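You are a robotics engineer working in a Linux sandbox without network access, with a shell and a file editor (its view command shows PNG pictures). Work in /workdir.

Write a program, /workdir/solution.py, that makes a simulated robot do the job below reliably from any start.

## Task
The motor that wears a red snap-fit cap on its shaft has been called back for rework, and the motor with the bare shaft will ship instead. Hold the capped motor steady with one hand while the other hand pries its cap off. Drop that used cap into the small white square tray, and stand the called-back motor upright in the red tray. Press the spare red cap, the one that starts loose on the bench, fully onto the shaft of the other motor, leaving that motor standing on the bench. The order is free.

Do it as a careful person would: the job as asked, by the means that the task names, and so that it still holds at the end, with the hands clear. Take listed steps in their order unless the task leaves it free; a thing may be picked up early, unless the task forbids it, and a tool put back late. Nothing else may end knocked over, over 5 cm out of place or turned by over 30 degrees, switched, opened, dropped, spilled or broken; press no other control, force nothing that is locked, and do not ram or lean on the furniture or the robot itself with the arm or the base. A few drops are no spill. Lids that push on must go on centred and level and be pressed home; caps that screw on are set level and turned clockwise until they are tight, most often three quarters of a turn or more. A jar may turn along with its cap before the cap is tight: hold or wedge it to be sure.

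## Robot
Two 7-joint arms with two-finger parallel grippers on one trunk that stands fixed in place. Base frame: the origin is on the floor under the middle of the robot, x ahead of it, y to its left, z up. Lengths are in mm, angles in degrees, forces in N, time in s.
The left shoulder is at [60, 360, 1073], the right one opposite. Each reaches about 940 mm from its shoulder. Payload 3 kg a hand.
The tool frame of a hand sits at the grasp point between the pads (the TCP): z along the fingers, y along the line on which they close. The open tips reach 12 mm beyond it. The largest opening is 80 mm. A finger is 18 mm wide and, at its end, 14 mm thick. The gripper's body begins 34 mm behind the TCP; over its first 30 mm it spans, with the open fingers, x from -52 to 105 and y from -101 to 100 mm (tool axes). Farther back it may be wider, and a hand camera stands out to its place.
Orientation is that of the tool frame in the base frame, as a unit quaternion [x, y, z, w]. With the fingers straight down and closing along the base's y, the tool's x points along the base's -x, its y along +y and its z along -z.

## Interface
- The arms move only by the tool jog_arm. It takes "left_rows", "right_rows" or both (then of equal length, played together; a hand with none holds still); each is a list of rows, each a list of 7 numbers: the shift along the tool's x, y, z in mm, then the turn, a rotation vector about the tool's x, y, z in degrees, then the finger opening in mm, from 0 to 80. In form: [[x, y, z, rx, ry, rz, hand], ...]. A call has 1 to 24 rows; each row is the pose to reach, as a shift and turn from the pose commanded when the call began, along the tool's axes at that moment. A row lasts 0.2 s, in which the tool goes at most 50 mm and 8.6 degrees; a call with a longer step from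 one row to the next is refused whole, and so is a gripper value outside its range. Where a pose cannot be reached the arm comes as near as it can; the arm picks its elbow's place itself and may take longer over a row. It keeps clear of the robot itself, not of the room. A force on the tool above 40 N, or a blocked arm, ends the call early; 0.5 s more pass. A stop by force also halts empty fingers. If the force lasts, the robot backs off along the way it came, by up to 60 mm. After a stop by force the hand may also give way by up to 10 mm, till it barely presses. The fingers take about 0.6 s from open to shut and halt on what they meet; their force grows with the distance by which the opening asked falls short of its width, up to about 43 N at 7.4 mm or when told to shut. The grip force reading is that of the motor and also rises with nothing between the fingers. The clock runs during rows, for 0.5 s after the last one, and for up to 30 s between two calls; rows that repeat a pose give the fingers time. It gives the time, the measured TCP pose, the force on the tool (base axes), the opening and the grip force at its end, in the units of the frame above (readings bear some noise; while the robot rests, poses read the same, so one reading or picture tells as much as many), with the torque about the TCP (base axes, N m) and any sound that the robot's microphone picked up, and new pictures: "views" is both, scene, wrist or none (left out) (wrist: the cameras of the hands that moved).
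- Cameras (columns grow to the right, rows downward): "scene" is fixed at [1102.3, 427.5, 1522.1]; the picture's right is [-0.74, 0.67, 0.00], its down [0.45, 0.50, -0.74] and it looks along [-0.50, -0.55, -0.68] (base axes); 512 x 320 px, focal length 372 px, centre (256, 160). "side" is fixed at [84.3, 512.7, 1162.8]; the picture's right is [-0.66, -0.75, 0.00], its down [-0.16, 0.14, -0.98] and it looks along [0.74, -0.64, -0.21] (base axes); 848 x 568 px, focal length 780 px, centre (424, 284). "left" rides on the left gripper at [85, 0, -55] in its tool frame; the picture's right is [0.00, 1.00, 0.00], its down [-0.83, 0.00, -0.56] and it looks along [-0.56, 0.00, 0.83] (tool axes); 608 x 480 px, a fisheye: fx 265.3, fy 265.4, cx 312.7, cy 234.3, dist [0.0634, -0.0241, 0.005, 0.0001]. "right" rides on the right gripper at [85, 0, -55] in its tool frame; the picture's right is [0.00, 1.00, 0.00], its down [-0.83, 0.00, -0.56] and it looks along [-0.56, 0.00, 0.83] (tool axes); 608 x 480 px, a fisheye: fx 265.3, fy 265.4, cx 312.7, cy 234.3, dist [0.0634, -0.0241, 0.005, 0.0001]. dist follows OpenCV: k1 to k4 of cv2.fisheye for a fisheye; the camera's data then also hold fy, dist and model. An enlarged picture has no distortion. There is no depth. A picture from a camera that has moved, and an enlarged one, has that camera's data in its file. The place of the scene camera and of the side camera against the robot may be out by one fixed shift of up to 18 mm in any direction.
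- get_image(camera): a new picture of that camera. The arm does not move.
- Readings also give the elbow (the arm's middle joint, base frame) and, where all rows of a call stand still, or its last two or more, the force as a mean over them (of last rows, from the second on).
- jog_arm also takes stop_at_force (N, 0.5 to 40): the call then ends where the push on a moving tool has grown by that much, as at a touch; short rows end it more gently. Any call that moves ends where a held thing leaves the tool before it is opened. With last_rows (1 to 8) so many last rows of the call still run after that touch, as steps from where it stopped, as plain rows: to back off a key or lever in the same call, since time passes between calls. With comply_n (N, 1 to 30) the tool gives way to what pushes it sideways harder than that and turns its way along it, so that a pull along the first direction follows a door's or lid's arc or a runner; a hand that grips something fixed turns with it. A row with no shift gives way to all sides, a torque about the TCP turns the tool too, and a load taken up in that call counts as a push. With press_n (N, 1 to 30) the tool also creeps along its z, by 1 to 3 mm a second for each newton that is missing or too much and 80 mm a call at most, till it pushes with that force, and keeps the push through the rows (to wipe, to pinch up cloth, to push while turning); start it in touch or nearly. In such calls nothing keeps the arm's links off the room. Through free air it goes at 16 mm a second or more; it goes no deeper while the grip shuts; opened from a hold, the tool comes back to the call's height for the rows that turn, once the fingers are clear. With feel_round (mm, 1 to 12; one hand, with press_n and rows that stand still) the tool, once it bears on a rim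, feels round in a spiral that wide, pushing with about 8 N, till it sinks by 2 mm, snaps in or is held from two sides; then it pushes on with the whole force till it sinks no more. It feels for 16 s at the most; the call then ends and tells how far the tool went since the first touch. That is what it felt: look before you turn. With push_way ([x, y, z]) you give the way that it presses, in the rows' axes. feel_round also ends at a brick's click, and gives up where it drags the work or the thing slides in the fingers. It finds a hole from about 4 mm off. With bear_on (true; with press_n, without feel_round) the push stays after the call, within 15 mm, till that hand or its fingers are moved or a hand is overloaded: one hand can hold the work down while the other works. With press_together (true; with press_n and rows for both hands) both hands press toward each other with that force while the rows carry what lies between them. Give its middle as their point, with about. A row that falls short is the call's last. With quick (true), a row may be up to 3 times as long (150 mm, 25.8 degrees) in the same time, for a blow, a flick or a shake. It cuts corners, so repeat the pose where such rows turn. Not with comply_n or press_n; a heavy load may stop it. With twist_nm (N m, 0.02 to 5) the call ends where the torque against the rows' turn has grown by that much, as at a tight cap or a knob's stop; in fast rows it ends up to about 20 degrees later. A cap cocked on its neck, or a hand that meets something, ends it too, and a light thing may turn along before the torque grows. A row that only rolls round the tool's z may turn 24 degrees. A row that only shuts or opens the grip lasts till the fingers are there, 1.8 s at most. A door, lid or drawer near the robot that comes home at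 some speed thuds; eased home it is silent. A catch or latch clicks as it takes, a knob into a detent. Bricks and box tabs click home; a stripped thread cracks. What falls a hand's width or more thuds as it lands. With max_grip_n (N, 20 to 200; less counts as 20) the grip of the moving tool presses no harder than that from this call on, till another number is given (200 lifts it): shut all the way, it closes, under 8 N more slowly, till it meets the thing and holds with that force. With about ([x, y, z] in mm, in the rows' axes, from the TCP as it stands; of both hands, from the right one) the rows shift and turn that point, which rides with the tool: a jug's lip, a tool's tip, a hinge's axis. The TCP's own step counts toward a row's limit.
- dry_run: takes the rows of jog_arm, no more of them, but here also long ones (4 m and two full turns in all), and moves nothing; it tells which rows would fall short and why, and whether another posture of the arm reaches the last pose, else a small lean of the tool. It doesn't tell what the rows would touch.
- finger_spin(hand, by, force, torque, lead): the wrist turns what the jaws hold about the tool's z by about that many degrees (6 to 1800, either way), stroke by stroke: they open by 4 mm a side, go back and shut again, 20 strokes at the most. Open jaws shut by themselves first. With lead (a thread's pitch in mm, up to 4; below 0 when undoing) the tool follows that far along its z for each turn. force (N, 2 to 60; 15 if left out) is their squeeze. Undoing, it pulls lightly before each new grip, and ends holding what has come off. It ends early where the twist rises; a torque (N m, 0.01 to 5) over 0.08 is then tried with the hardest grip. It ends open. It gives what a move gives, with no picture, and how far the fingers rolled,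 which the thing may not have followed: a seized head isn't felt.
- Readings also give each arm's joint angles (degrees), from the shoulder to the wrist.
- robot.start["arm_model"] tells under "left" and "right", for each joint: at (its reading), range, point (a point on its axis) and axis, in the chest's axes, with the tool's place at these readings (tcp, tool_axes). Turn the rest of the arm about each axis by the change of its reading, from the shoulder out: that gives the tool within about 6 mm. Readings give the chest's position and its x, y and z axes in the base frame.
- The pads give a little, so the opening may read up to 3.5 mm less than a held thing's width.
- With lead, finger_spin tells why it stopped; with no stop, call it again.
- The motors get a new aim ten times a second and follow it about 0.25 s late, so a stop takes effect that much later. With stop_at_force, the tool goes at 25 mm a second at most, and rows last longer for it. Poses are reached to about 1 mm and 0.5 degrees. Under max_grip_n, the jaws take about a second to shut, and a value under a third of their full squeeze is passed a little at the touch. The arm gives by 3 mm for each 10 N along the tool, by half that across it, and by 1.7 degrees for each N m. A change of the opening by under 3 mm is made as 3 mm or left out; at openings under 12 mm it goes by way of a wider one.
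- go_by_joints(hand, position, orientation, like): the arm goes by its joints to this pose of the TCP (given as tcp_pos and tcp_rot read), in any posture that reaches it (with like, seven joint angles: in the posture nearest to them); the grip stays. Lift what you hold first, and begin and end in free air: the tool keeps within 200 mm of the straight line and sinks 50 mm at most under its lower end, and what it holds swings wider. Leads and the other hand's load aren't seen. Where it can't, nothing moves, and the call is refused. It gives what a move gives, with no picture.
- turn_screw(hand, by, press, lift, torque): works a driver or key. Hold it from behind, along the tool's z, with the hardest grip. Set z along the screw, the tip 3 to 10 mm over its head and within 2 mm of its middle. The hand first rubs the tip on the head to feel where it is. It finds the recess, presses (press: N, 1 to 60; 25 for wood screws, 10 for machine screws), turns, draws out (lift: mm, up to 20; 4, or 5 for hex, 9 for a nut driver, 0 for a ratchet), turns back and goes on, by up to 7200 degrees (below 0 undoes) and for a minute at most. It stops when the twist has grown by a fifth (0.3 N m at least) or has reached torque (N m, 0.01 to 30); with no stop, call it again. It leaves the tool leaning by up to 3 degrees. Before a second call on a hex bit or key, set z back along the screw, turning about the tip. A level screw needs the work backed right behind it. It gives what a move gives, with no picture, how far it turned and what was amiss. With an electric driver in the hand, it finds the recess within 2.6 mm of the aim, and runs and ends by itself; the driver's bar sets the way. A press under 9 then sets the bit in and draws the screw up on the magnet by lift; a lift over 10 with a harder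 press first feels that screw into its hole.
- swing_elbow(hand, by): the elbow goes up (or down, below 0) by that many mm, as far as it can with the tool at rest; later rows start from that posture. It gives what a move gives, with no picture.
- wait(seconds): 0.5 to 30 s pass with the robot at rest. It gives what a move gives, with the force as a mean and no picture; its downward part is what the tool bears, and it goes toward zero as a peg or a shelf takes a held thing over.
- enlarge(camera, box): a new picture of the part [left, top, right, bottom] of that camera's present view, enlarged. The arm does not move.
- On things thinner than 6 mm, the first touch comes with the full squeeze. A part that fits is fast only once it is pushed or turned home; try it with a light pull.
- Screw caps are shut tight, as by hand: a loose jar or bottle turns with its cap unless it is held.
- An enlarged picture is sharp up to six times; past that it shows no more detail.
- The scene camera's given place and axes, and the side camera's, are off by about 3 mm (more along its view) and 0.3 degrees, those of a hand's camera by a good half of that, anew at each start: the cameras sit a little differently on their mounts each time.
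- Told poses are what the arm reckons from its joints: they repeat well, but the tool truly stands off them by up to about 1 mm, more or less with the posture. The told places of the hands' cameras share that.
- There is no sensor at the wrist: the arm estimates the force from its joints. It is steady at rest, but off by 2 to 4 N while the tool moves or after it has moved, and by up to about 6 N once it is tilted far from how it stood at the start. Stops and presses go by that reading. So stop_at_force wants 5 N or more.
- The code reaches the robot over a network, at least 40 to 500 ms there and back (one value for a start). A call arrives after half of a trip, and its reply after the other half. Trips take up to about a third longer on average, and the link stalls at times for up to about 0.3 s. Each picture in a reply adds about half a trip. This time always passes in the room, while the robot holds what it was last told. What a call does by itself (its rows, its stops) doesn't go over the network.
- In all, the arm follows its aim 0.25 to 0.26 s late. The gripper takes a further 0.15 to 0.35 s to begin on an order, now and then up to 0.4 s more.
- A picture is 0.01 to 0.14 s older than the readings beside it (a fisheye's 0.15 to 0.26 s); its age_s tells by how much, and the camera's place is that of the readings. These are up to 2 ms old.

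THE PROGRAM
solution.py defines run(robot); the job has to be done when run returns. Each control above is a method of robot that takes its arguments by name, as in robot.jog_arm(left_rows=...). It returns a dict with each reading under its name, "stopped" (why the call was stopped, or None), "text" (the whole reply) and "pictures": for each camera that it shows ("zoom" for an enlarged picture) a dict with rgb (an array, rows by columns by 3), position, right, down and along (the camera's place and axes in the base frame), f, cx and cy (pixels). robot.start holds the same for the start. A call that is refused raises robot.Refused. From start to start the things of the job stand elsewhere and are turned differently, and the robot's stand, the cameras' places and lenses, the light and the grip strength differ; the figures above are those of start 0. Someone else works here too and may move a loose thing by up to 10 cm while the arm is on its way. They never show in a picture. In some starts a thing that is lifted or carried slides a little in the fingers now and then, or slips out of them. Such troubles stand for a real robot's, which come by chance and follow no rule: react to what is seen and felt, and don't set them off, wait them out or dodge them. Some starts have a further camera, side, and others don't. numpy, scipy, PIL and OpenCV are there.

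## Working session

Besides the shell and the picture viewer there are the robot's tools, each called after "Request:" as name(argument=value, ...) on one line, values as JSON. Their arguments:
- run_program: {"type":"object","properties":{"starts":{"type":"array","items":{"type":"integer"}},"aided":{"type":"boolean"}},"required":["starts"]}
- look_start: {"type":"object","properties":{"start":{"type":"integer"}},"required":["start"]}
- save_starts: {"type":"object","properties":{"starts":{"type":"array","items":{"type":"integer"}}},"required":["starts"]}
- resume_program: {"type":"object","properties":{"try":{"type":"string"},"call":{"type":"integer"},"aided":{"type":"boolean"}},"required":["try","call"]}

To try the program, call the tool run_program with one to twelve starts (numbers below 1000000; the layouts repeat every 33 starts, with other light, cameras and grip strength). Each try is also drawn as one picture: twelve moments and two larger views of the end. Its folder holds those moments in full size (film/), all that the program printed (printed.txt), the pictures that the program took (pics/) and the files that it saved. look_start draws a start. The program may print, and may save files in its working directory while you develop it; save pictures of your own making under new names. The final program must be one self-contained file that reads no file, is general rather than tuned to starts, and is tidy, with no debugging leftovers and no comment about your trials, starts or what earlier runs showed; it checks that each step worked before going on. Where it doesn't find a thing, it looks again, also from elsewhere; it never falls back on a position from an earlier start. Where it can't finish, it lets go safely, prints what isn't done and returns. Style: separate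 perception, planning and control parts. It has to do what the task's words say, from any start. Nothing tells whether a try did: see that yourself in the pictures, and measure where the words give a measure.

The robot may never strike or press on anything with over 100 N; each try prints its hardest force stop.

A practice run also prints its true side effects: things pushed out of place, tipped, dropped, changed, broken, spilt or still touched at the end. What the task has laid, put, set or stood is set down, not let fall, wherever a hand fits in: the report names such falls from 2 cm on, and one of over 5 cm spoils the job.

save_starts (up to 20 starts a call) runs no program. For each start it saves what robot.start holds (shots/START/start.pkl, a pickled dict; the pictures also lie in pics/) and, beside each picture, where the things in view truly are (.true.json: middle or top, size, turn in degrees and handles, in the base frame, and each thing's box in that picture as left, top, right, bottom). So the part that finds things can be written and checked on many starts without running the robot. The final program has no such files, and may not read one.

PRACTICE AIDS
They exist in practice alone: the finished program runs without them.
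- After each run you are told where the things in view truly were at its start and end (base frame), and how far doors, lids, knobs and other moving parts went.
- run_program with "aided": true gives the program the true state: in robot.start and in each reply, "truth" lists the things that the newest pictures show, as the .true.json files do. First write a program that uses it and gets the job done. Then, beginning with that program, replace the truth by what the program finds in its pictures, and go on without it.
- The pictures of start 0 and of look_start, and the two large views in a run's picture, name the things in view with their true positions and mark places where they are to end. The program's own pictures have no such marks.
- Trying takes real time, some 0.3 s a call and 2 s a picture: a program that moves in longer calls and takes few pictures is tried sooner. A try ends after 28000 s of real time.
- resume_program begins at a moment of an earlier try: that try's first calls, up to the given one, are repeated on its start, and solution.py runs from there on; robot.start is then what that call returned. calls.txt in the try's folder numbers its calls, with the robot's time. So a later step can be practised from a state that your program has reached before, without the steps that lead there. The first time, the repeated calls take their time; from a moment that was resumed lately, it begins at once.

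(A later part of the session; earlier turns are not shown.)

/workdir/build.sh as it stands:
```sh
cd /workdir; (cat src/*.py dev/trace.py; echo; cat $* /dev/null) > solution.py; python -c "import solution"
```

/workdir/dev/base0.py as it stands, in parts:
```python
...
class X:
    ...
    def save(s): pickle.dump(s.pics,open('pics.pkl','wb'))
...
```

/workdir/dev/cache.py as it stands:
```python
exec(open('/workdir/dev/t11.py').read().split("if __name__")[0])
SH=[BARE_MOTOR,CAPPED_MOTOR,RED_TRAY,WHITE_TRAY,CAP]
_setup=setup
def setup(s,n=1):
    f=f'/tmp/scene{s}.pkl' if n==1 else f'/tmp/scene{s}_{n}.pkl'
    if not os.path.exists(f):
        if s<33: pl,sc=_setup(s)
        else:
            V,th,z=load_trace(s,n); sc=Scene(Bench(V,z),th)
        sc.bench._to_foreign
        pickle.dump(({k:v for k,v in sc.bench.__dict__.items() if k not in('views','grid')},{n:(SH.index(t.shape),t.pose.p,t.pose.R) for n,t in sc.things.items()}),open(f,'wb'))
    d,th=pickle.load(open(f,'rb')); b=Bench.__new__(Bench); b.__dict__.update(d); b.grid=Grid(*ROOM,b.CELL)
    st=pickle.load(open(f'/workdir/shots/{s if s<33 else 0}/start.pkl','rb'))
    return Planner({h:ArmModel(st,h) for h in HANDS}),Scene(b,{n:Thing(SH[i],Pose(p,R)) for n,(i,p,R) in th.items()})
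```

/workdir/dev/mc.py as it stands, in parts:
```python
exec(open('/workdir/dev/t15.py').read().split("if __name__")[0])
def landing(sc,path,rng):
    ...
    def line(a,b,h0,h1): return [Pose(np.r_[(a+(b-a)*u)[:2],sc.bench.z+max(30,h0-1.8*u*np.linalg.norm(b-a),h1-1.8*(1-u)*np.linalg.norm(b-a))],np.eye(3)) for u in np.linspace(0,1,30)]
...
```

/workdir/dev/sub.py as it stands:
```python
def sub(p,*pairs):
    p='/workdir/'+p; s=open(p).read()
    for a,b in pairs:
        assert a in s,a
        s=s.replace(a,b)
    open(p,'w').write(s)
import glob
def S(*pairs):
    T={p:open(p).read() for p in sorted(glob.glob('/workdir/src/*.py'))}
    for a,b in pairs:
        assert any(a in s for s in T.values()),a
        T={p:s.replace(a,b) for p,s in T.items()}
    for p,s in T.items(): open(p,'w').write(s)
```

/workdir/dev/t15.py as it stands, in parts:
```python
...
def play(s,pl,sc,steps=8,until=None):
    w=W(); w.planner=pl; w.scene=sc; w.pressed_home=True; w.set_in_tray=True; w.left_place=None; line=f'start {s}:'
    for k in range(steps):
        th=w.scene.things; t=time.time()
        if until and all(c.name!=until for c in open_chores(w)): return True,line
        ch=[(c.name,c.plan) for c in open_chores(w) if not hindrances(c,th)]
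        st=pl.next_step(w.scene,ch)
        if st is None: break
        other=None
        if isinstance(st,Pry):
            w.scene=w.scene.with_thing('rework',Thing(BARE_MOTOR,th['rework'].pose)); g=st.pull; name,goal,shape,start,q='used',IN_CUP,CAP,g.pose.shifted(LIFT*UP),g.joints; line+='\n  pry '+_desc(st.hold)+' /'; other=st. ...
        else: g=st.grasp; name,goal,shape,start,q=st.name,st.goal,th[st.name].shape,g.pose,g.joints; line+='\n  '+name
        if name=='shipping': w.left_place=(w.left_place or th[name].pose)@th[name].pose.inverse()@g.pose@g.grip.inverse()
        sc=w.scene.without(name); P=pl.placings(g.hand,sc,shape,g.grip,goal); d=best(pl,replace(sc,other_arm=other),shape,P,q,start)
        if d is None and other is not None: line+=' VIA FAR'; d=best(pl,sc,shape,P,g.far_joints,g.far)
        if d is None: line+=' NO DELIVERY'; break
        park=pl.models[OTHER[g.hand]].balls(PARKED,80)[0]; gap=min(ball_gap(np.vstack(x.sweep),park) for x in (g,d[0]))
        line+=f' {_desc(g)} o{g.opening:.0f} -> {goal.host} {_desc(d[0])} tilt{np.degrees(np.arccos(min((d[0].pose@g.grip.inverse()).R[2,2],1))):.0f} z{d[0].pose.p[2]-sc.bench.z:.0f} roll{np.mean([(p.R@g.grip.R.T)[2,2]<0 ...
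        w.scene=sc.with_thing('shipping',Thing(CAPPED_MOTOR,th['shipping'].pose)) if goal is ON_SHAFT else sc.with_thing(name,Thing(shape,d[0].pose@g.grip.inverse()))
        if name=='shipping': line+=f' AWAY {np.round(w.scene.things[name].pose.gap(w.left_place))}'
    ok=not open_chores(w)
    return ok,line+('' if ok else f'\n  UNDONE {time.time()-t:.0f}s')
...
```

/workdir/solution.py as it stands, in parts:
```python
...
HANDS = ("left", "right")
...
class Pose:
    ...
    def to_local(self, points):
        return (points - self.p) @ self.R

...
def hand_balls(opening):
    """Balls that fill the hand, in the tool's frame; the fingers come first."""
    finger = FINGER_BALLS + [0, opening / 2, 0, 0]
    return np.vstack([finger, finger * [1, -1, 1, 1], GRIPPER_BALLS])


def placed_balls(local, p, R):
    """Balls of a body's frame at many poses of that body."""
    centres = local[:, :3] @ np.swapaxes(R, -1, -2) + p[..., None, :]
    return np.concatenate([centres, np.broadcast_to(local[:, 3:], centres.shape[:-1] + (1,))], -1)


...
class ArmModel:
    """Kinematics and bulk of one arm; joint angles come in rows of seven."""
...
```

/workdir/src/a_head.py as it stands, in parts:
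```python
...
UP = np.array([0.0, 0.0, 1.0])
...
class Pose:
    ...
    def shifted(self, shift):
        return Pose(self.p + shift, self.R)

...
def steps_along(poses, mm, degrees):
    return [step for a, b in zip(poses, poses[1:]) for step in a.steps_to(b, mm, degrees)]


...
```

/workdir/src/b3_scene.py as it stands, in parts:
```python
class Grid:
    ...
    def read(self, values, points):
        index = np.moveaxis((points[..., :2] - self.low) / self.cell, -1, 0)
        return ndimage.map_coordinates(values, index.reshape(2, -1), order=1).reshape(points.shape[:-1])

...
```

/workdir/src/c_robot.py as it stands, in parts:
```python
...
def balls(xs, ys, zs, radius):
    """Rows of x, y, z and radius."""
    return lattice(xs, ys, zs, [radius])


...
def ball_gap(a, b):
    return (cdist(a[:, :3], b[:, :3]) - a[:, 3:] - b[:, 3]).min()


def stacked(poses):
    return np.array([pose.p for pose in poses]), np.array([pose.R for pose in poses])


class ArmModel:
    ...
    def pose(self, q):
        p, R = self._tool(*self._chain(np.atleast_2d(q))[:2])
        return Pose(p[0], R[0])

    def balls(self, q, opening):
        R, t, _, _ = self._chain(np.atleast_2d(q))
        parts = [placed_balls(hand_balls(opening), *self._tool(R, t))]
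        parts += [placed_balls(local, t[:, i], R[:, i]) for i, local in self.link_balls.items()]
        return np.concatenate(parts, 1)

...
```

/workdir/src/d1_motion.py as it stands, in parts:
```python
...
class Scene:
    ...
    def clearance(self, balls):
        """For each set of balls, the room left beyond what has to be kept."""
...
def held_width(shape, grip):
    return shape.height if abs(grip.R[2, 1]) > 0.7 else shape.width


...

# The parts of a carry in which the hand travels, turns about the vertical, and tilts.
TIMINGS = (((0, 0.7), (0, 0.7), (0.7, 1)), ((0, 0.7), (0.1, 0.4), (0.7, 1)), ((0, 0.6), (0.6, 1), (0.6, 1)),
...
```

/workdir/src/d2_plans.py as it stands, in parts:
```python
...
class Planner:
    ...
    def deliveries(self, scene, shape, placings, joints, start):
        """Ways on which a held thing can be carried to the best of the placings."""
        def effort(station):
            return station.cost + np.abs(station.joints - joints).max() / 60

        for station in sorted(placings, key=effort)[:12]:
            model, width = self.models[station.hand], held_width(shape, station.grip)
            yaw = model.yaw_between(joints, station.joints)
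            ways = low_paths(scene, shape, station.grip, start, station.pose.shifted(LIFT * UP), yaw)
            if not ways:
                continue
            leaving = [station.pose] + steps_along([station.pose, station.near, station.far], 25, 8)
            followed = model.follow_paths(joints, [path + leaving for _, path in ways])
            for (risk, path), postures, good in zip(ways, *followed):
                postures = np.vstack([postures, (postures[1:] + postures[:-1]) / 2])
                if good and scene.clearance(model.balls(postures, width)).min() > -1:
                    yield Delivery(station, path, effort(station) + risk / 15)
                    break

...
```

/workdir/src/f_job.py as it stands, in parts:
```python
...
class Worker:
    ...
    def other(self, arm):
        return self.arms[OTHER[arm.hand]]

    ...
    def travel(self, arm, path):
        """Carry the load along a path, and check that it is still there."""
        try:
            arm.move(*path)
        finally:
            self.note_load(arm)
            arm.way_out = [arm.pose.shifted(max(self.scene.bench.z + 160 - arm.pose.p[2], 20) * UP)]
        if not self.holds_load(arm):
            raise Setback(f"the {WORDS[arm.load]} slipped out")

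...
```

```bash
cd /workdir && tail -9 runs/033_start191/log.txt | cut -c1-160; cat > dev/t36.py <<'EOF'
import pickle,sys,glob
sys.path.insert(0,'/workdir')
from solution import *
d=pickle.load(open('/workdir/runs/033_start191/hit.pkl','rb'))
np.set_printoptions(precision=1,suppress=True,linewidth=200)
M={h:ArmModel(d['start'],h) for h in HANDS}
print('q0',d['q0'],'q1',d['q1'],'oq',d['oq'])
a0=Pose(*d['a0']); op=Pose(*d['op']); ob=d['ob']
def gap(p):
    hb=hand_balls(16); b=placed_balls(hb,p.p,p.R); g=cdist(b[:,:3],ob[:,:3])-b[:,3:]-ob[:,3]; i,j=np.unravel_index(g.argmin(),g.shape)
    return f'{g.min():.1f} mine {hb[i]} other #{j-len(hb)} {op.to_local(ob[j,:3])} r{ob[j,3]}'
print('start',a0.p,gap(a0)); print('now',d['now'][0],gap(Pose(*d['now'])))
for p in d['poses'][:9]: print(p[0],gap(Pose(*p)))
print('way',[p[0] for p in d['way']],len(d['poses']))
from PIL import Image
fs=sorted(glob.glob('/workdir/runs/033_start191/pics/*.png'))[-6:]; print(fs)
ims=[Image.open(f).convert('RGB') for f in fs if 'zoom' in f]
m=Image.new('RGB',(1200,600))
for i,im in enumerate(ims): m.paste(im.resize((600,int(600*im.size[1]/im.size[0]))),(600*i,0))
m.save('/workdir/pics/m.png')
EOF
python dev/t36.py
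```

```text
13 t118 pressed [-0.3  0.3  0.9] [ 0.2 -0.8  0.8] snap
14 t122 step pry l [725. 216. 863.] az-83 lean45A h67 c2.1 / r [728. 198. 902.] az97 lean83A h17 c2.6
15 t137 glance rework
16 t140 glance rework
17 t140 grasp rework [ 1.3 -0.8 -0.8]
18 t156 glance rework
19 t158 glance rework
20 t158 grasp rework [-0.8  2.1  0.1]
21 t171 pulled 16.0 pop [-1.2 -2.2 -3.2] [-3.9 -2.6  3.2]
q0 [17.3 74.9 30.9 45.4 64.4 56.1 66. ] q1 [16.1 69.6 31.  50.3 64.2 54.6 68.2] oq [-10.   38.3  17.1 100.4  51.1  46.   61.3]
start [726.8 200.1 930.5] 14.3 mine [ 5.  12.  -2.   4.5] other #-12 [ 80.8   0.1 -57.5] r20.0
now [726.9 197.9 964.6] -13.3 mine [ 5.  12.  -2.   4.5] other #-12 [ 80.8   0.1 -57.5] r20.0
[726.8 200.1 948.1] -2.0 mine [ 5.  12.  -2.   4.5] other #-12 [ 80.8   0.1 -57.5] r20.0
[726.8 200.1 965.7] -13.1 mine [ 5.  12.  -2.   4.5] other #-12 [ 80.8   0.1 -57.5] r20.0
[726.8 200.1 983.3] -12.1 mine [-5.  12.  -2.   4.5] other #-12 [ 80.8   0.1 -57.5] r20.0
[ 726.8  200.1 1000.9] 1.3 mine [-5.  12.  -2.   4.5] other #-12 [ 80.8   0.1 -57.5] r20.0
[ 726.8  200.1 1018.5] 17.9 mine [-5.  12.  -2.   4.5] other #-12 [ 80.8   0.1 -57.5] r20.0
[ 726.9  191.5 1033.9] 31.5 mine [-5.  12.   8.   4.5] other #-12 [ 80.8   0.1 -57.5] r20.0
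[ 726.9  182.9 1033.9] 31.5 mine [-5.  12.   8.   4.5] other #-12 [ 80.8   0.1 -57.5] r20.0
[ 726.9  174.4 1033.9] 32.8 mine [-5.  12.   8.   4.5] other #-12 [ 80.8   0.1 -57.5] r20.0
[ 727.   165.8 1018.5] 21.4 mine [-5.  12.   8.   4.5] other #-12 [ 80.8   0.1 -57.5] r20.0
way [array([734.1, 141. , 938.4]), array([ 713.6,  122.9, 1000.3])] 24
['/workdir/runs/033_start191/pics/099_scene.png', '/workdir/runs/033_start191/pics/100_zoom.png', '/workdir/runs/033_start191/pics/101_side.png', '/workdir/runs/033_start191/pics/102_zoom.png', '/workdir/runs/033_start191/pics/103_left.png', '/workdir/runs/033_start191/pics/104_right.png']
```

View /workdir/pics/m.png

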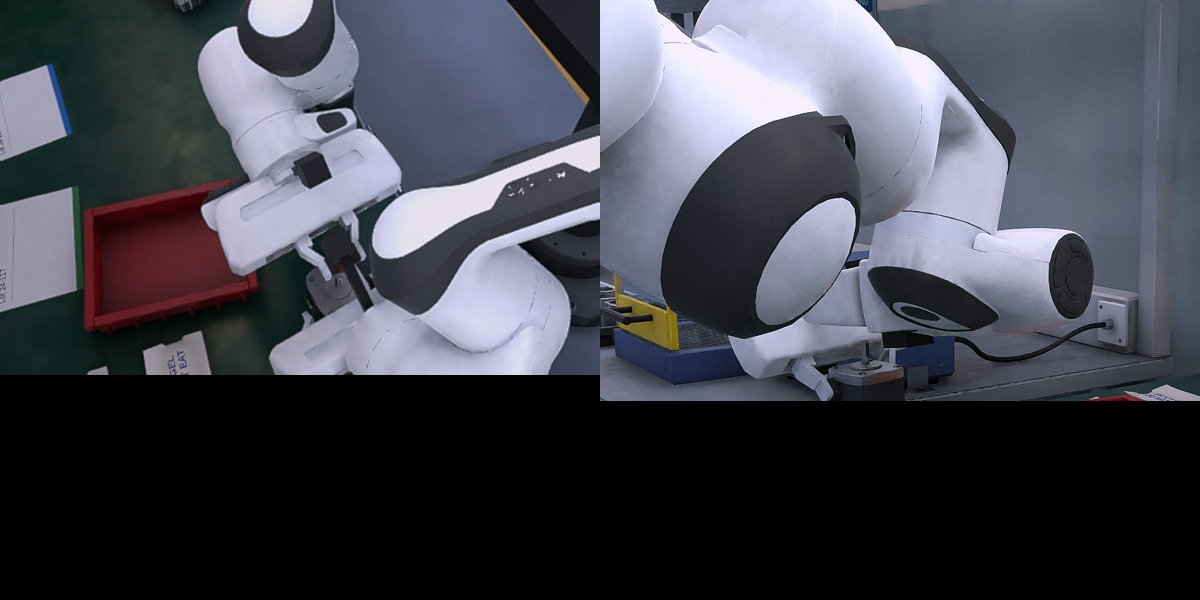

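```bash
cd /workdir && python - <<'EOF'
exec(open('/workdir/dev/sub.py').read())
S(('''                postures = np.vstack([postures, (postures[1:] + postures[:-1]) / 2])
                if good and scene.clearance(model.balls(postures, width)).min() > -1:
''','''                if good and stays_clear(model, scene, [joints, *postures], width):
'''),
('''# The parts of a carry in which''','''def stays_clear(model, scene, postures, opening):
    """Whether the arm is free all the way through the postures; it may leave a start that is already tight."""
    stretches = [np.linspace(a, b, int(np.abs(b - a)[:4].max()) + 2, endpoint=False)
                 for a, b in zip(postures, postures[1:])]
    room = scene.clearance(model.balls(np.vstack(stretches), opening))
    room[:len(stretches[0])] -= min(room[0], 0)
    return room.min() > -1


# The parts of a carry in which'''),
('''            arm.way_out = [arm.pose.shifted(max(self.scene.bench.z + 160 - arm.pose.p[2], 20) * UP)]
''','''            rise = max(self.scene.bench.z + 160 - arm.pose.p[2], 20)
            rising = np.vstack([arm.balls + [0, 0, z, 0] for z in np.arange(rise, 0, -15)])
            if ball_gap(rising, self.other(arm).balls) > 3:
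                arm.way_out = [arm.pose.shifted(rise * UP)]
'''))
sub('dev/t15.py',("        park=pl.models","""        st0=g.far if 'VIA FAR' in line.split('\\n')[-1] else start
        dense=steps_along([st0,*d[1],d[0].pose],5,4); room=replace(sc,other_arm=other if st0 is start else None).clearance(placed_balls(hand_balls(held_width(shape,g.grip)),*stacked(dense)))
        if room.min()<-1.5: line+=f' DENSE {room.min():.1f}@{room.argmin()}/{len(room)}'
        park=pl.models"""))
EOF
sh build.sh; export OMP_NUM_THREADS=1; (timeout 570 python dev/t15.py 191 $(seq 0 15) > /tmp/a.txt 2>&1 & timeout 570 python dev/t15.py $(seq 16 32) > /tmp/b.txt 2>&1; wait); cat /tmp/a.txt /tmp/b.txt | grep -E "start|DENSE|VIA|UNDONE|NO DEL|PARKGAP|Error" | tr '\n' ' ' | sed 's/start [0-9]*: start/start/g; s/start [0-9]*: start/start/g' | cut -c1-3000; sed -n 1,6p /tmp/a.txt | cut -c1-220
```

```text
start 0: IndexError: list index out of range IndexError: list index out of range 
start 191:
  spare r [ 846. -141.  812.] az80 lean38A h17 c2.1 o34 -> shipping r [625. -73. 903.] az142 lean38A h17 c0.7 tilt0 z111 roll0.00 top149 3s
  pry l [725. 216. 863.] az-83 lean45A h67 c2.1 / r [728. 198. 902.] az97 lean83A h17 c2.6 o34 -> cup r [ 729. -426.  820.] az120 lean7A h17 c6.3 tilt75 z28 roll0.26 top148 9s
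  rework l [726. 211. 863.] az-83 lean37A h67 c1.1 o80 -> tray l [865.  68. 865.] az-70 lean37A h67 c4.0 tilt0 z72 roll0.00 top137 9s
start 0:
  spare r [ 885. -125.  817.] az60 lean45A h17 c3.3 o34 -> shipping r [658.  41. 909.] az120 lean45A h17 c0.9 tilt0 z111 roll0.00 top149 3s
```

```bash
cd /workdir && grep -A12 Traceback /tmp/a.txt | cut -c1-200; grep -c start /tmp/a.txt /tmp/b.txt; ls /tmp/scene*.pkl | tr '\n' ' '; head -30 dev/t11.py
```

```text
Traceback (most recent call last):
  File "/workdir/dev/t15.py", line 33, in <module>
    for s in sys.argv[1:]: print(play(s,*setup(*map(int,s.split('_'))))[1],flush=True)
                                         ~~~~~^^^^^^^^^^^^^^^^^^^^^^^^
  File "<string>", line 7, in setup
  File "<string>", line 6, in setup
IndexError: list index out of range
/tmp/a.txt:2
/tmp/b.txt:0
/tmp/scene0.pkl /tmp/scene100.pkl /tmp/scene101.pkl /tmp/scene102.pkl /tmp/scene103.pkl /tmp/scene104.pkl /tmp/scene105.pkl /tmp/scene106.pkl /tmp/scene107.pkl /tmp/scene108.pkl /tmp/scene109.pkl /tmp/scene110.pkl /tmp/scene111.pkl /tmp/scene112.pkl /tmp/scene113.pkl /tmp/scene114.pkl /tmp/scene115.pkl /tmp/scene117.pkl /tmp/scene118.pkl /tmp/scene119.pkl /tmp/scene120.pkl /tmp/scene121.pkl /tmp/scene122.pkl /tmp/scene123.pkl /tmp/scene124.pkl /tmp/scene125.pkl /tmp/scene126.pkl /tmp/scene127.pkl /tmp/scene128.pkl /tmp/scene129.pkl /tmp/scene130.pkl /tmp/scene131.pkl /tmp/scene133.pkl /tmp/scene139.pkl /tmp/scene159.pkl /tmp/scene166.pkl /tmp/scene166_22.pkl /tmp/scene168_9.pkl /tmp/scene17.pkl /tmp/scene191.pkl /tmp/scene27.pkl /tmp/scene7.pkl /tmp/scene99.pkl exec(open('/workdir/dev/common.py').read())
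def desc(st):
    if st is None: return 'NONE'
    z=st.pose.R[:,2]; return f"{st.hand[0]} az{azimuth(z):.0f} lean{np.degrees(np.arccos(-z[2])):.0f} {'A' if st.pose.R[2,0]>0 else 'B'} h{(st.grip.p+3*st.grip.R[:,2])[2]:.0f} c{st.cost:.1f}"
def setup(s):
    V=load_views(glob.glob(f'/workdir/runs/*_start{s}/views.pkl')[-1]); st=pickle.load(open(f'/workdir/shots/{s}/start.pkl','rb'))
    pl=Planner({h:ArmModel(st,h) for h in HANDS}); b=Bench(V,rough_bench_height(V,1080)); th=take_stock(V,b,{},partial(pl.hands_for,leeway=100))
    return pl,Scene(Bench(V,np.median([t.pose.p[2] for t in th.values()])),th)
if __name__=='__main__':
  for s in map(int,sys.argv[1:]):
    pl,sc=setup(s); print('start',s,unaccounted(sc.things))
    t=time.time(); print('  spare',desc(pl.transfer(sc,'spare',on_shaft(sc))),round(time.time()-t,1))
    sc=sc.without('spare')
    t=time.time(); pr=pl.pry(sc); print('  pry',pr and [desc(x) for x in pr],pr and round(ball_gap(np.vstack(pr[0].sweep),np.vstack(pr[1].sweep))),round(time.time()-t,1))
    if not pr:
        for n,m in enumerate(pl.stopovers(sc,'rework',sc.things['rework'])):
            s2=sc.with_thing('rework',m); pr=pl.pry(s2,15); g=pr and pl.transfer(sc,'rework',at_pose(m))
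            if g: print('  stopover',n,m.pose.p,desc(g),[desc(x) for x in pr],round(time.time()-t,1)); sc=s2; break
        else: print('  NO STOPOVER'); continue
    sc=sc.with_thing('rework',Thing(BARE_MOTOR,sc.things['rework'].pose)); t=time.time(); p=pr[1]
    d=pl.delivery(sc,CAP,pl.placings(p.hand,sc,CAP,p.grip,in_cup(sc)),p.joints,p.near.shifted(LIFT*UP)); print('  cup',d and (desc(d[0]),round(d[0].pose.p[2]-sc.bench.z)),round(time.time()-t,1))
    t=time.time(); print('  tray',desc(pl.transfer(sc,'rework',in_tray(sc))),round(time.time()-t,1))
```

```bash
cd /workdir && export OMP_NUM_THREADS=1; (timeout 575 python dev/t15.py $(seq 99 114) > /tmp/a.txt 2>&1 & timeout 575 python dev/t15.py 115 $(seq 117 131) > /tmp/b.txt 2>&1; wait); grep -c start /tmp/a.txt /tmp/b.txt; cat /tmp/a.txt /tmp/b.txt | awk '/^start/{s=$2} /DENSE|VIA|UNDONE|NO DEL|PARKGAP|Error/{print s, $0}' | cut -c1-250
```

```text
/tmp/a.txt:16
/tmp/b.txt:16
111:   UNDONE 0s
```

```bash
cd /workdir && grep -A5 "start 111" /tmp/a.txt | cut -c1-200; python - <<'EOF'
exec(open('/workdir/dev/cache.py').read())
print(setup(111)[1].things.keys())
EOF
cat /tmp/a.txt /tmp/b.txt | grep -o "top[0-9]* [0-9]*s" | sort | awk '{print $1}' | uniq -c | tail -8 | tr '\n' ' '; cat /tmp/a.txt /tmp/b.txt | grep -o " [0-9]*s$" | sort -n | tail -5 | tr '\n' ' '; cat dev/mc.py dev/mc.sh
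```

```text
start 111:
  used r [820. -33. 815.] az50 lean23B h17 c1.6 o34 -> cup r [ 835. -224.  826.] az20 lean8B h17 c4.3 tilt15 z31 roll0.00 top84 5s
  UNDONE 0s
start 112:
  spare r [836. -24. 819.] az80 lean38A h17 c2.4 o34 -> shipping r [645. -61. 910.] az130 lean38A h17 c0.7 tilt0 z110 roll0.00 top148 3s
  pry l [695. 209. 867.] az-90 lean67A h67 c1.2 / r [695. 196. 908.] az90 lean68A h17 c1.2 o34 -> cup r [ 802. -237.  828.] az120 lean8A h17 c5.0 tilt60 z28 roll0.24 top162 7s
dict_keys(['shipping', 'tray', 'cup', 'used'])
      1 top179       1 top184       1 top199       1 top210       1 top212       1 top224       1 top245       1 top84  22s  24s  34s  41s  42s exec(open('/workdir/dev/t15.py').read().split("if __name__")[0])
def landing(sc,path,rng):
    while True:
        p=path[rng.integers(len(path))].p; h=p[2]-sc.bench.z; k=rng.choice(3,p=[.15,.8,.05])
        at=np.r_[p[:2]+rng.normal(0,(8+0.35*h)*(1 if k==1 else .3),2),sc.bench.z]; t=Thing(CAP,Pose(at,turn(UP,rng.uniform(0,360)))@CAP.rests[k].pose)
        if is_stowed(t,sc.things.values()): t=t.at(t.pose.shifted(4*UP))
        B=t.pose.to_world(CAP.balls[:,:3])
        if sc.bench.inset(at)>0 and sc.bench.to_foreign(t.middle+15*UP)>10 and all(o.distance(B).min()>1 for o in sc.things.values()): return t
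def case(s,k):
    pl,sc=setup(s); f=f'/tmp/paths{s}.pkl'; th=sc.things; rng=np.random.default_rng([s,k])
    def line(a,b,h0,h1): return [Pose(np.r_[(a+(b-a)*u)[:2],sc.bench.z+max(30,h0-1.8*u*np.linalg.norm(b-a),h1-1.8*(1-u)*np.linalg.norm(b-a))],np.eye(3)) for u in np.linspace(0,1,30)]
    if k%2==0:
        sc=sc.without('spare'); return pl,sc.with_thing('spare',landing(sc,line(th['spare'].middle,th['shipping'].middle,30,140),rng)),'spare'
    sc=sc.without('spare').with_thing('shipping',Thing(CAPPED_MOTOR,th['shipping'].pose)).with_thing('rework',Thing(BARE_MOTOR,th['rework'].pose))
    return pl,sc.with_thing('used',landing(sc,line(th['rework'].middle,th['cup'].middle,140,70),rng)),'used'
if __name__=='__main__':
    for a in sys.argv[1:]:
        s,k=map(int,a.split('_')); pl,sc,name=case(s,k); t=sc.things[name]; t0=time.time()
        ok,line=play(a,pl,sc,until=name)
        print('OK ' if ok else 'BAD',name,t.middle.round(),t.axis.round(1),'stowed'*is_stowed(t,sc.things.values()),f'{time.time()-t0:.0f}s',line,flush=True)
export OMP_NUM_THREADS=1; cd /workdir; rm -rf /tmp/mc; mkdir -p /tmp/mc
for k in $*; do for s in $(seq 99 110) $(seq 112 115) $(seq 117 131); do echo ${s}_$k; done; done | xargs -P2 -I{} sh -c 'timeout 400 python dev/mc.py {} > /tmp/mc/{} 2>&1 || echo "BAD timeout {}" >> /tmp/mc/{}'
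cat /tmp/mc/* | grep -c ^OK;  cat /tmp/mc/* | grep -E "^BAD|Error"; cat /tmp/mc/* | grep -E "^OK" | awk '{printf "%s ",$(NF-2)}'
```

View /workdir/runs/032_start189/film.png

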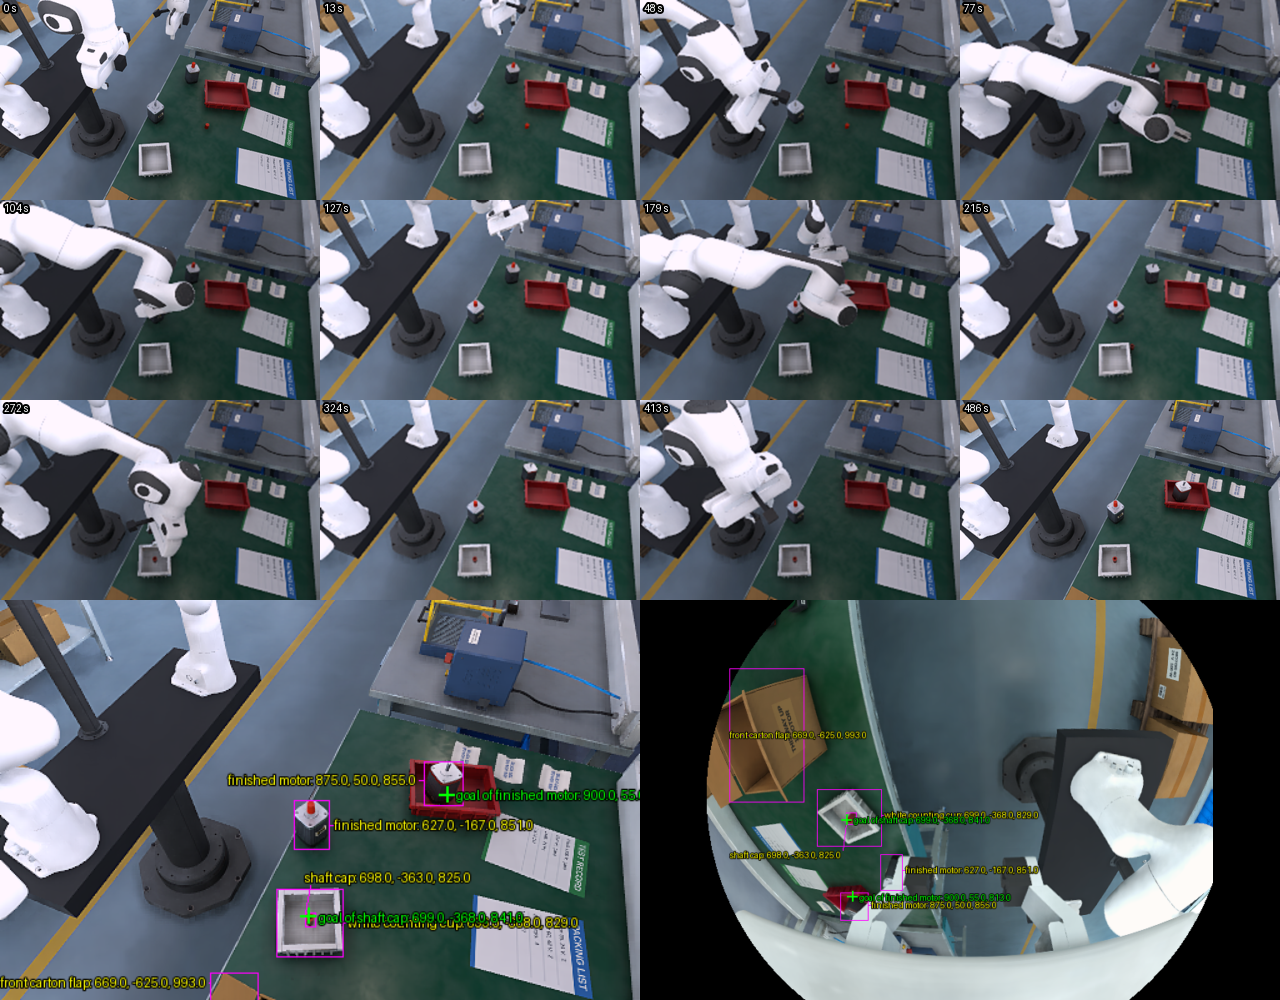

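Request:
run_program(starts=[191,193,194,195,196,197])

```text
start 191: the program ran to its end; ended at 362 s after 143 calls; force stops 0; side effects: none; picture: runs/034_start191/film.png
truly, at the start (base frame, mm): finished motor middle [729.0, 201.0, 836.0], turned -83.0 degrees; shaft cap middle [728.0, 201.0, 898.0], turned -83.0 degrees; white counting cup middle [732.0, -431.0, 814.0], turned 16.0 degrees; red rework tray top [894.0, 54.0, 798.0], turned -10.0 degrees; finished motor middle [625.0, -72.0, 836.0], turned -78.0 degrees; motor shaft middle [624.0, -72.0, 893.0], turned to 0.0 degrees (shut 0.0, open 360.0); front carton flap middle [650.0, -622.0, 979.0], turned to 143.5 degrees (shut 0.0, open 150.0); red rework tray middle [894.0, 54.0, 816.0], turned -10.0 degrees; desiccant sachet middle [923.0, 196.0, 798.0]; blow-off box blow button middle [821.0, 490.0, 848.0], slid to -0.0 (shut 0.0, open 4.0)
truly, at the end (base frame, mm): finished motor middle [869.0, 61.0, 840.0], turned -69.0 degrees; shaft cap middle [728.0, -441.0, 806.0], turned 169.0 degrees; white counting cup middle [732.0, -431.0, 814.0], turned 16.0 degrees; finished motor middle [625.0, -72.0, 836.0], turned -78.0 degrees; front carton flap middle [650.0, -622.0, 979.0], turned to 143.5 degrees (shut 0.0, open 150.0)
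truly, parts that move: motor shaft turns from 0 (shut) to 360 (open) degrees: 0 at the start, 0 to 0 on the way, -0 at the end; front carton flap turns from 0 (shut) to 150 (open) degrees: 143.5 at the start, 143.5 to 143.5 on the way, 143.5 at the end; blow-off box blow button slides from 0 (shut) to 4 (open) mm: -0 at the start, -0 to -0 on the way, -0 at the end; packing bench left drawer slides from 0 (shut) to 340 (open) mm: 0 at the start, 0 to 0 on the way, 0 at the end; blow-off box power switch turns from 0 (shut) to 90 (open) degrees: 0 at the start, 0 to 0 on the way, 0 at the end; front carton flap turns from 0 (shut) to 150 (open) degrees: 143.5 at the start, 143.5 to 143.5 on the way, 143.5 at the end; back carton flap turns from 0 (shut) to 150 (open) degrees: 135.3 at the start, 135.3 to 135.3 on the way, 135.3 at the end; front carton flap turns from 0 (shut) to 150 (open) degrees: 128.8 at the start, 128.8 to 128.8 on the way, 128.8 at the end
The job is done.

start 193: the program ran to its end; ended at 332 s after 147 calls; force stops 0; side effects: none; picture: runs/034_start193/film.png
truly, at the start (base frame, mm): finished motor middle [573.0, -391.0, 849.0], turned 64.0 degrees; shaft cap middle [574.0, -391.0, 911.0], turned 64.0 degrees; white counting cup middle [454.0, -707.0, 827.0], turned 144.0 degrees; red rework tray top [713.0, -564.0, 811.0], turned 125.0 degrees; finished motor middle [410.0, -444.0, 849.0], turned 154.0 degrees; motor shaft middle [410.0, -443.0, 906.0], turned to -0.0 degrees (shut 0.0, open 360.0); shaft cap middle [552.0, -644.0, 819.0], turned 47.0 degrees; red rework tray middle [713.0, -564.0, 829.0], turned 125.0 degrees
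truly, at the end (base frame, mm): finished motor middle [711.0, -562.0, 853.0], turned 50.0 degrees; shaft cap middle [450.0, -701.0, 818.0], turned 12.0 degrees; white counting cup middle [454.0, -707.0, 827.0], turned 144.0 degrees; red rework tray top [713.0, -564.0, 811.0], turned 125.0 degrees; finished motor middle [410.0, -444.0, 849.0], turned 154.0 degrees; shaft cap middle [411.0, -443.0, 911.0], turned 10.0 degrees; motor shaft middle [411.0, -443.0, 906.0], turned to 0.0 degrees (shut 0.0, open 360.0); motor shaft middle [712.0, -562.0, 910.0], turned to -0.0 degrees (shut 0.0, open 360.0); front carton flap middle [97.0, -891.0, 999.0], turned to 122.8 degrees (shut 0.0, open 150.0)
truly, parts that move: motor shaft turns from 0 (shut) to 360 (open) degrees: -0 at the start, -0 to -0 on the way, 0 at the end; back carton flap turns from 0 (shut) to 150 (open) degrees: 146 at the start, 146 to 146 on the way, 146 at the end; front carton flap turns from 0 (shut) to 150 (open) degrees: 122.8 at the start, 122.8 to 122.8 on the way, 122.8 at the end; front carton flap turns from 0 (shut) to 150 (open) degrees: 124.1 at the start, 124.1 to 124.1 on the way, 124.1 at the end; back carton flap turns from 0 (shut) to 150 (open) degrees: 146 at the start, 146 to 146 on the way, 146 at the end; back carton flap turns from 0 (shut) to 150 (open) degrees: 142.1 at the start, 142.1 to 142.1 on the way, 142.1 at the end; packing bench left drawer slides from 0 (shut) to 340 (open) mm: 0 at the start, 0 to 0 on the way, 0 at the end; blow-off box blow button slides from 0 (shut) to 4 (open) mm: -0 at the start, -0 to -0 on the way, -0 at the end
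The job is done.

start 194: the program ran to its end; ended at 510 s after 230 calls; force stops 0; side effects: none; picture: runs/034_start194/film.png
truly, at the start (base frame, mm): finished motor middle [782.0, 399.0, 842.0], turned -80.0 degrees; shaft cap middle [781.0, 399.0, 904.0], turned -80.0 degrees; white counting cup middle [778.0, -35.0, 820.0], turned 2.0 degrees; red rework tray top [890.0, 267.0, 804.0], turned -174.0 degrees; finished motor middle [715.0, 88.0, 842.0], turned -81.0 degrees; motor shaft middle [714.0, 88.0, 900.0], turned to 0.0 degrees (shut 0.0, open 360.0); shaft cap middle [884.0, 56.0, 812.0], turned 97.0 degrees
truly, at the end (base frame, mm): finished motor middle [866.0, 263.0, 846.0], turned -24.0 degrees; shaft cap middle [755.0, 44.0, 808.0], turned -137.0 degrees; white counting cup middle [778.0, -35.0, 820.0], turned 2.0 degrees; finished motor middle [715.0, 88.0, 842.0], turned -81.0 degrees; front carton flap middle [768.0, -450.0, 986.0], turned to 141.8 degrees (shut 0.0, open 150.0)
truly, parts that move: motor shaft turns from 0 (shut) to 360 (open) degrees: 0 at the start, 0 to 0.9 on the way, 0.9 at the end; front carton flap turns from 0 (shut) to 150 (open) degrees: 141.8 at the start, 141.8 to 141.8 on the way, 141.8 at the end; back carton flap turns from 0 (shut) to 150 (open) degrees: 125.8 at the start, 125.8 to 125.8 on the way, 125.8 at the end; packing bench left drawer slides from 0 (shut) to 340 (open) mm: 0 at the start, 0 to 0 on the way, 0 at the end; front carton flap turns from 0 (shut) to 150 (open) degrees: 141.8 at the start, 141.8 to 141.8 on the way, 141.8 at the end; front carton flap turns from 0 (shut) to 150 (open) degrees: 142.2 at the start, 142.2 to 142.2 on the way,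 142.2 at the end; blow-off box blow button slides from 0 (shut) to 4 (open) mm: -0 at the start, -0 to -0 on the way, -0 at the end; blow-off box power switch turns from 0 (shut) to 90 (open) degrees: 0 at the start, 0 to 0 on the way, 0 at the end
Setback: stopped in row 5 (left hand): the held thing left the tool; the commanded pose is now the measured one
Setback: stopped in row 23 (right hand): the held thing left the tool; the commanded pose is now the measured one
Not done: the used cap is not in the white tray.

start 195: the program ran to its end; ended at 343 s after 146 calls; force stops 0; side effects: none; picture: runs/034_start195/film.png
truly, at the start (base frame, mm): finished motor middle [741.0, 150.0, 844.0], turned 102.0 degrees; shaft cap middle [742.0, 150.0, 906.0], turned 102.0 degrees; white counting cup middle [599.0, -501.0, 822.0], turned -90.0 degrees; red rework tray top [796.0, -28.0, 806.0], turned -9.0 degrees; finished motor middle [643.0, -204.0, 844.0], turned 99.0 degrees; motor shaft middle [644.0, -204.0, 902.0], turned to -0.0 degrees (shut 0.0, open 360.0); shaft cap middle [838.0, -206.0, 814.0], turned 85.0 degrees; blow-off box blow button middle [835.0, 426.0, 856.0], slid to -0.0 (shut 0.0, open 4.0); red rework tray middle [796.0, -28.0, 824.0], turned -9.0 degrees; desiccant sachet middle [926.0, 128.0, 806.0]
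truly, at the end (base frame, mm): finished motor middle [793.0, -29.0, 848.0], turned 96.0 degrees; shaft cap middle [613.0, -503.0, 814.0], turned -116.0 degrees; white counting cup middle [599.0, -501.0, 822.0], turned -90.0 degrees; finished motor middle [643.0, -204.0, 844.0], turned 99.0 degrees; front carton flap middle [633.0, -680.0, 995.0], turned to 119.4 degrees (shut 0.0, open 150.0); shipping carton middle [708.0, -687.0, 884.0], turned -95.0 degrees; back carton flap middle [786.0, -693.0, 993.0], turned to 126.5 degrees (shut 0.0, open 150.0)
truly, parts that move: motor shaft turns from 0 (shut) to 360 (open) degrees: -0 at the start, -0 to 0.5 on the way, -0 at the end; blow-off box blow button slides from 0 (shut) to 4 (open) mm: -0 at the start, -0 to -0 on the way, -0 at the end; front carton flap turns from 0 (shut) to 150 (open) degrees: 119.4 at the start, 119.4 to 119.4 on the way, 119.4 at the end; back carton flap turns from 0 (shut) to 150 (open) degrees: 126.5 at the start, 126.5 to 126.5 on the way, 126.5 at the end; packing bench left drawer slides from 0 (shut) to 340 (open) mm: 0 at the start, 0 to 0 on the way, 0 at the end; blow-off box power switch turns from 0 (shut) to 90 (open) degrees: 0 at the start, 0 to 0 on the way, 0 at the end; blow-off box guard lid turns from 0 (shut) to 100 (open) degrees: -0 at the start, -0 to -0 on the way, -0 at the end; back carton flap turns from 0 (shut) to 150 (open) degrees: 126.5 at the start, 126.5 to 126.5 on the way, 126.5 at the end
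The job is done.

start 196: the program ran to its end; ended at 280 s after 133 calls; force stops 0; side effects: none; picture: runs/034_start196/film.png
truly, at the start (base frame, mm): finished motor middle [729.0, 86.0, 846.0], turned 113.0 degrees; shaft cap middle [730.0, 86.0, 908.0], turned 113.0 degrees; white counting cup middle [694.0, -329.0, 824.0], turned 15.0 degrees; red rework tray top [894.0, 42.0, 808.0], turned 179.0 degrees; finished motor middle [730.0, -117.0, 846.0], turned 135.0 degrees; front carton flap middle [669.0, -614.0, 992.0], turned to 135.3 degrees (shut 0.0, open 150.0); motor shaft middle [731.0, -117.0, 904.0], turned to 0.0 degrees (shut 0.0, open 360.0); back carton flap middle [830.0, -617.0, 995.0], turned to 127.8 degrees (shut 0.0, open 150.0); shipping carton middle [751.0, -615.0, 886.0], turned -91.0 degrees; shaft cap middle [851.0, -127.0, 816.0], turned 89.0 degrees; blow-off box blow button middle [807.0, 503.0, 858.0], slid to -0.0 (shut 0.0, open 4.0)
truly, at the end (base frame, mm): finished motor middle [893.0, 43.0, 850.0], turned 89.0 degrees; shaft cap middle [691.0, -314.0, 816.0], turned -137.0 degrees; white counting cup middle [694.0, -329.0, 824.0], turned 15.0 degrees; finished motor middle [730.0, -117.0, 846.0], turned 135.0 degrees; front carton flap middle [669.0, -614.0, 992.0], turned to 135.3 degrees (shut 0.0, open 150.0)
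truly, parts that move: front carton flap turns from 0 (shut) to 150 (open) degrees: 135.3 at the start, 135.3 to 135.3 on the way, 135.3 at the end; motor shaft turns from 0 (shut) to 360 (open) degrees: 0 at the start, 0 to 0 on the way, -0 at the end; back carton flap turns from 0 (shut) to 150 (open) degrees: 127.8 at the start, 127.8 to 127.8 on the way, 127.8 at the end; blow-off box blow button slides from 0 (shut) to 4 (open) mm: -0 at the start, -0 to -0 on the way, -0 at the end; front carton flap turns from 0 (shut) to 150 (open) degrees: 135.3 at the start, 135.3 to 135.3 on the way, 135.3 at the end; front carton flap turns from 0 (shut) to 150 (open) degrees: 135.3 at the start, 135.3 to 135.3 on the way, 135.3 at the end; packing bench left drawer slides from 0 (shut) to 340 (open) mm: 0 at the start, 0 to 0 on the way, 0 at the end; motor shaft turns from 0 (shut) to 360 (open) degrees: 0 at the start, 0 to 0 on the way, -0 at the end
The job is done.

start 197: the program ran to its end; ended at 365 s after 158 calls; force stops 0; side effects: none; picture: runs/034_start197/film.png
truly, at the start (base frame, mm): finished motor middle [832.0, 266.0, 848.0], turned -98.0 degrees; shaft cap middle [831.0, 266.0, 910.0], turned -98.0 degrees; white counting cup middle [899.0, -415.0, 826.0], turned -139.0 degrees; red rework tray top [774.0, 39.0, 810.0], turned -100.0 degrees; finished motor middle [809.0, -210.0, 848.0], turned 155.0 degrees; red rework tray middle [774.0, 39.0, 828.0], turned -100.0 degrees; motor shaft middle [810.0, -209.0, 906.0], turned to 0.0 degrees (shut 0.0, open 360.0)
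truly, at the end (base frame, mm): finished motor middle [775.0, 41.0, 852.0], turned -70.0 degrees; shaft cap middle [899.0, -402.0, 822.0], turned 139.0 degrees; white counting cup middle [899.0, -415.0, 826.0], turned -139.0 degrees; finished motor middle [810.0, -210.0, 848.0], turned 155.0 degrees; front carton flap middle [771.0, -616.0, 996.0], turned to 132.2 degrees (shut 0.0, open 150.0)
truly, parts that move: motor shaft turns from 0 (shut) to 360 (open) degrees: 0 at the start, 0 to 0 on the way, -0 at the end; front carton flap turns from 0 (shut) to 150 (open) degrees: 132.2 at the start, 132.2 to 132.2 on the way, 132.2 at the end; blow-off box blow button slides from 0 (shut) to 4 (open) mm: -0 at the start, -0 to -0 on the way, -0 at the end; packing bench left drawer slides from 0 (shut) to 340 (open) mm: 65.8 at the start, 65.8 to 65.8 on the way, 65.8 at the end; blow-off box power switch turns from 0 (shut) to 90 (open) degrees: 0 at the start, 0 to 0 on the way, 0 at the end; front carton flap turns from 0 (shut) to 150 (open) degrees: 132.2 at the start, 132.2 to 132.2 on the way, 132.2 at the end; back carton flap turns from 0 (shut) to 150 (open) degrees: 119.9 at the start, 119.9 to 119.9 on the way, 119.9 at the end; front carton flap turns from 0 (shut) to 150 (open) degrees: 135.3 at the start, 135.3 to 135.3 on the way, 135.3 at the end
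The job is done.
```

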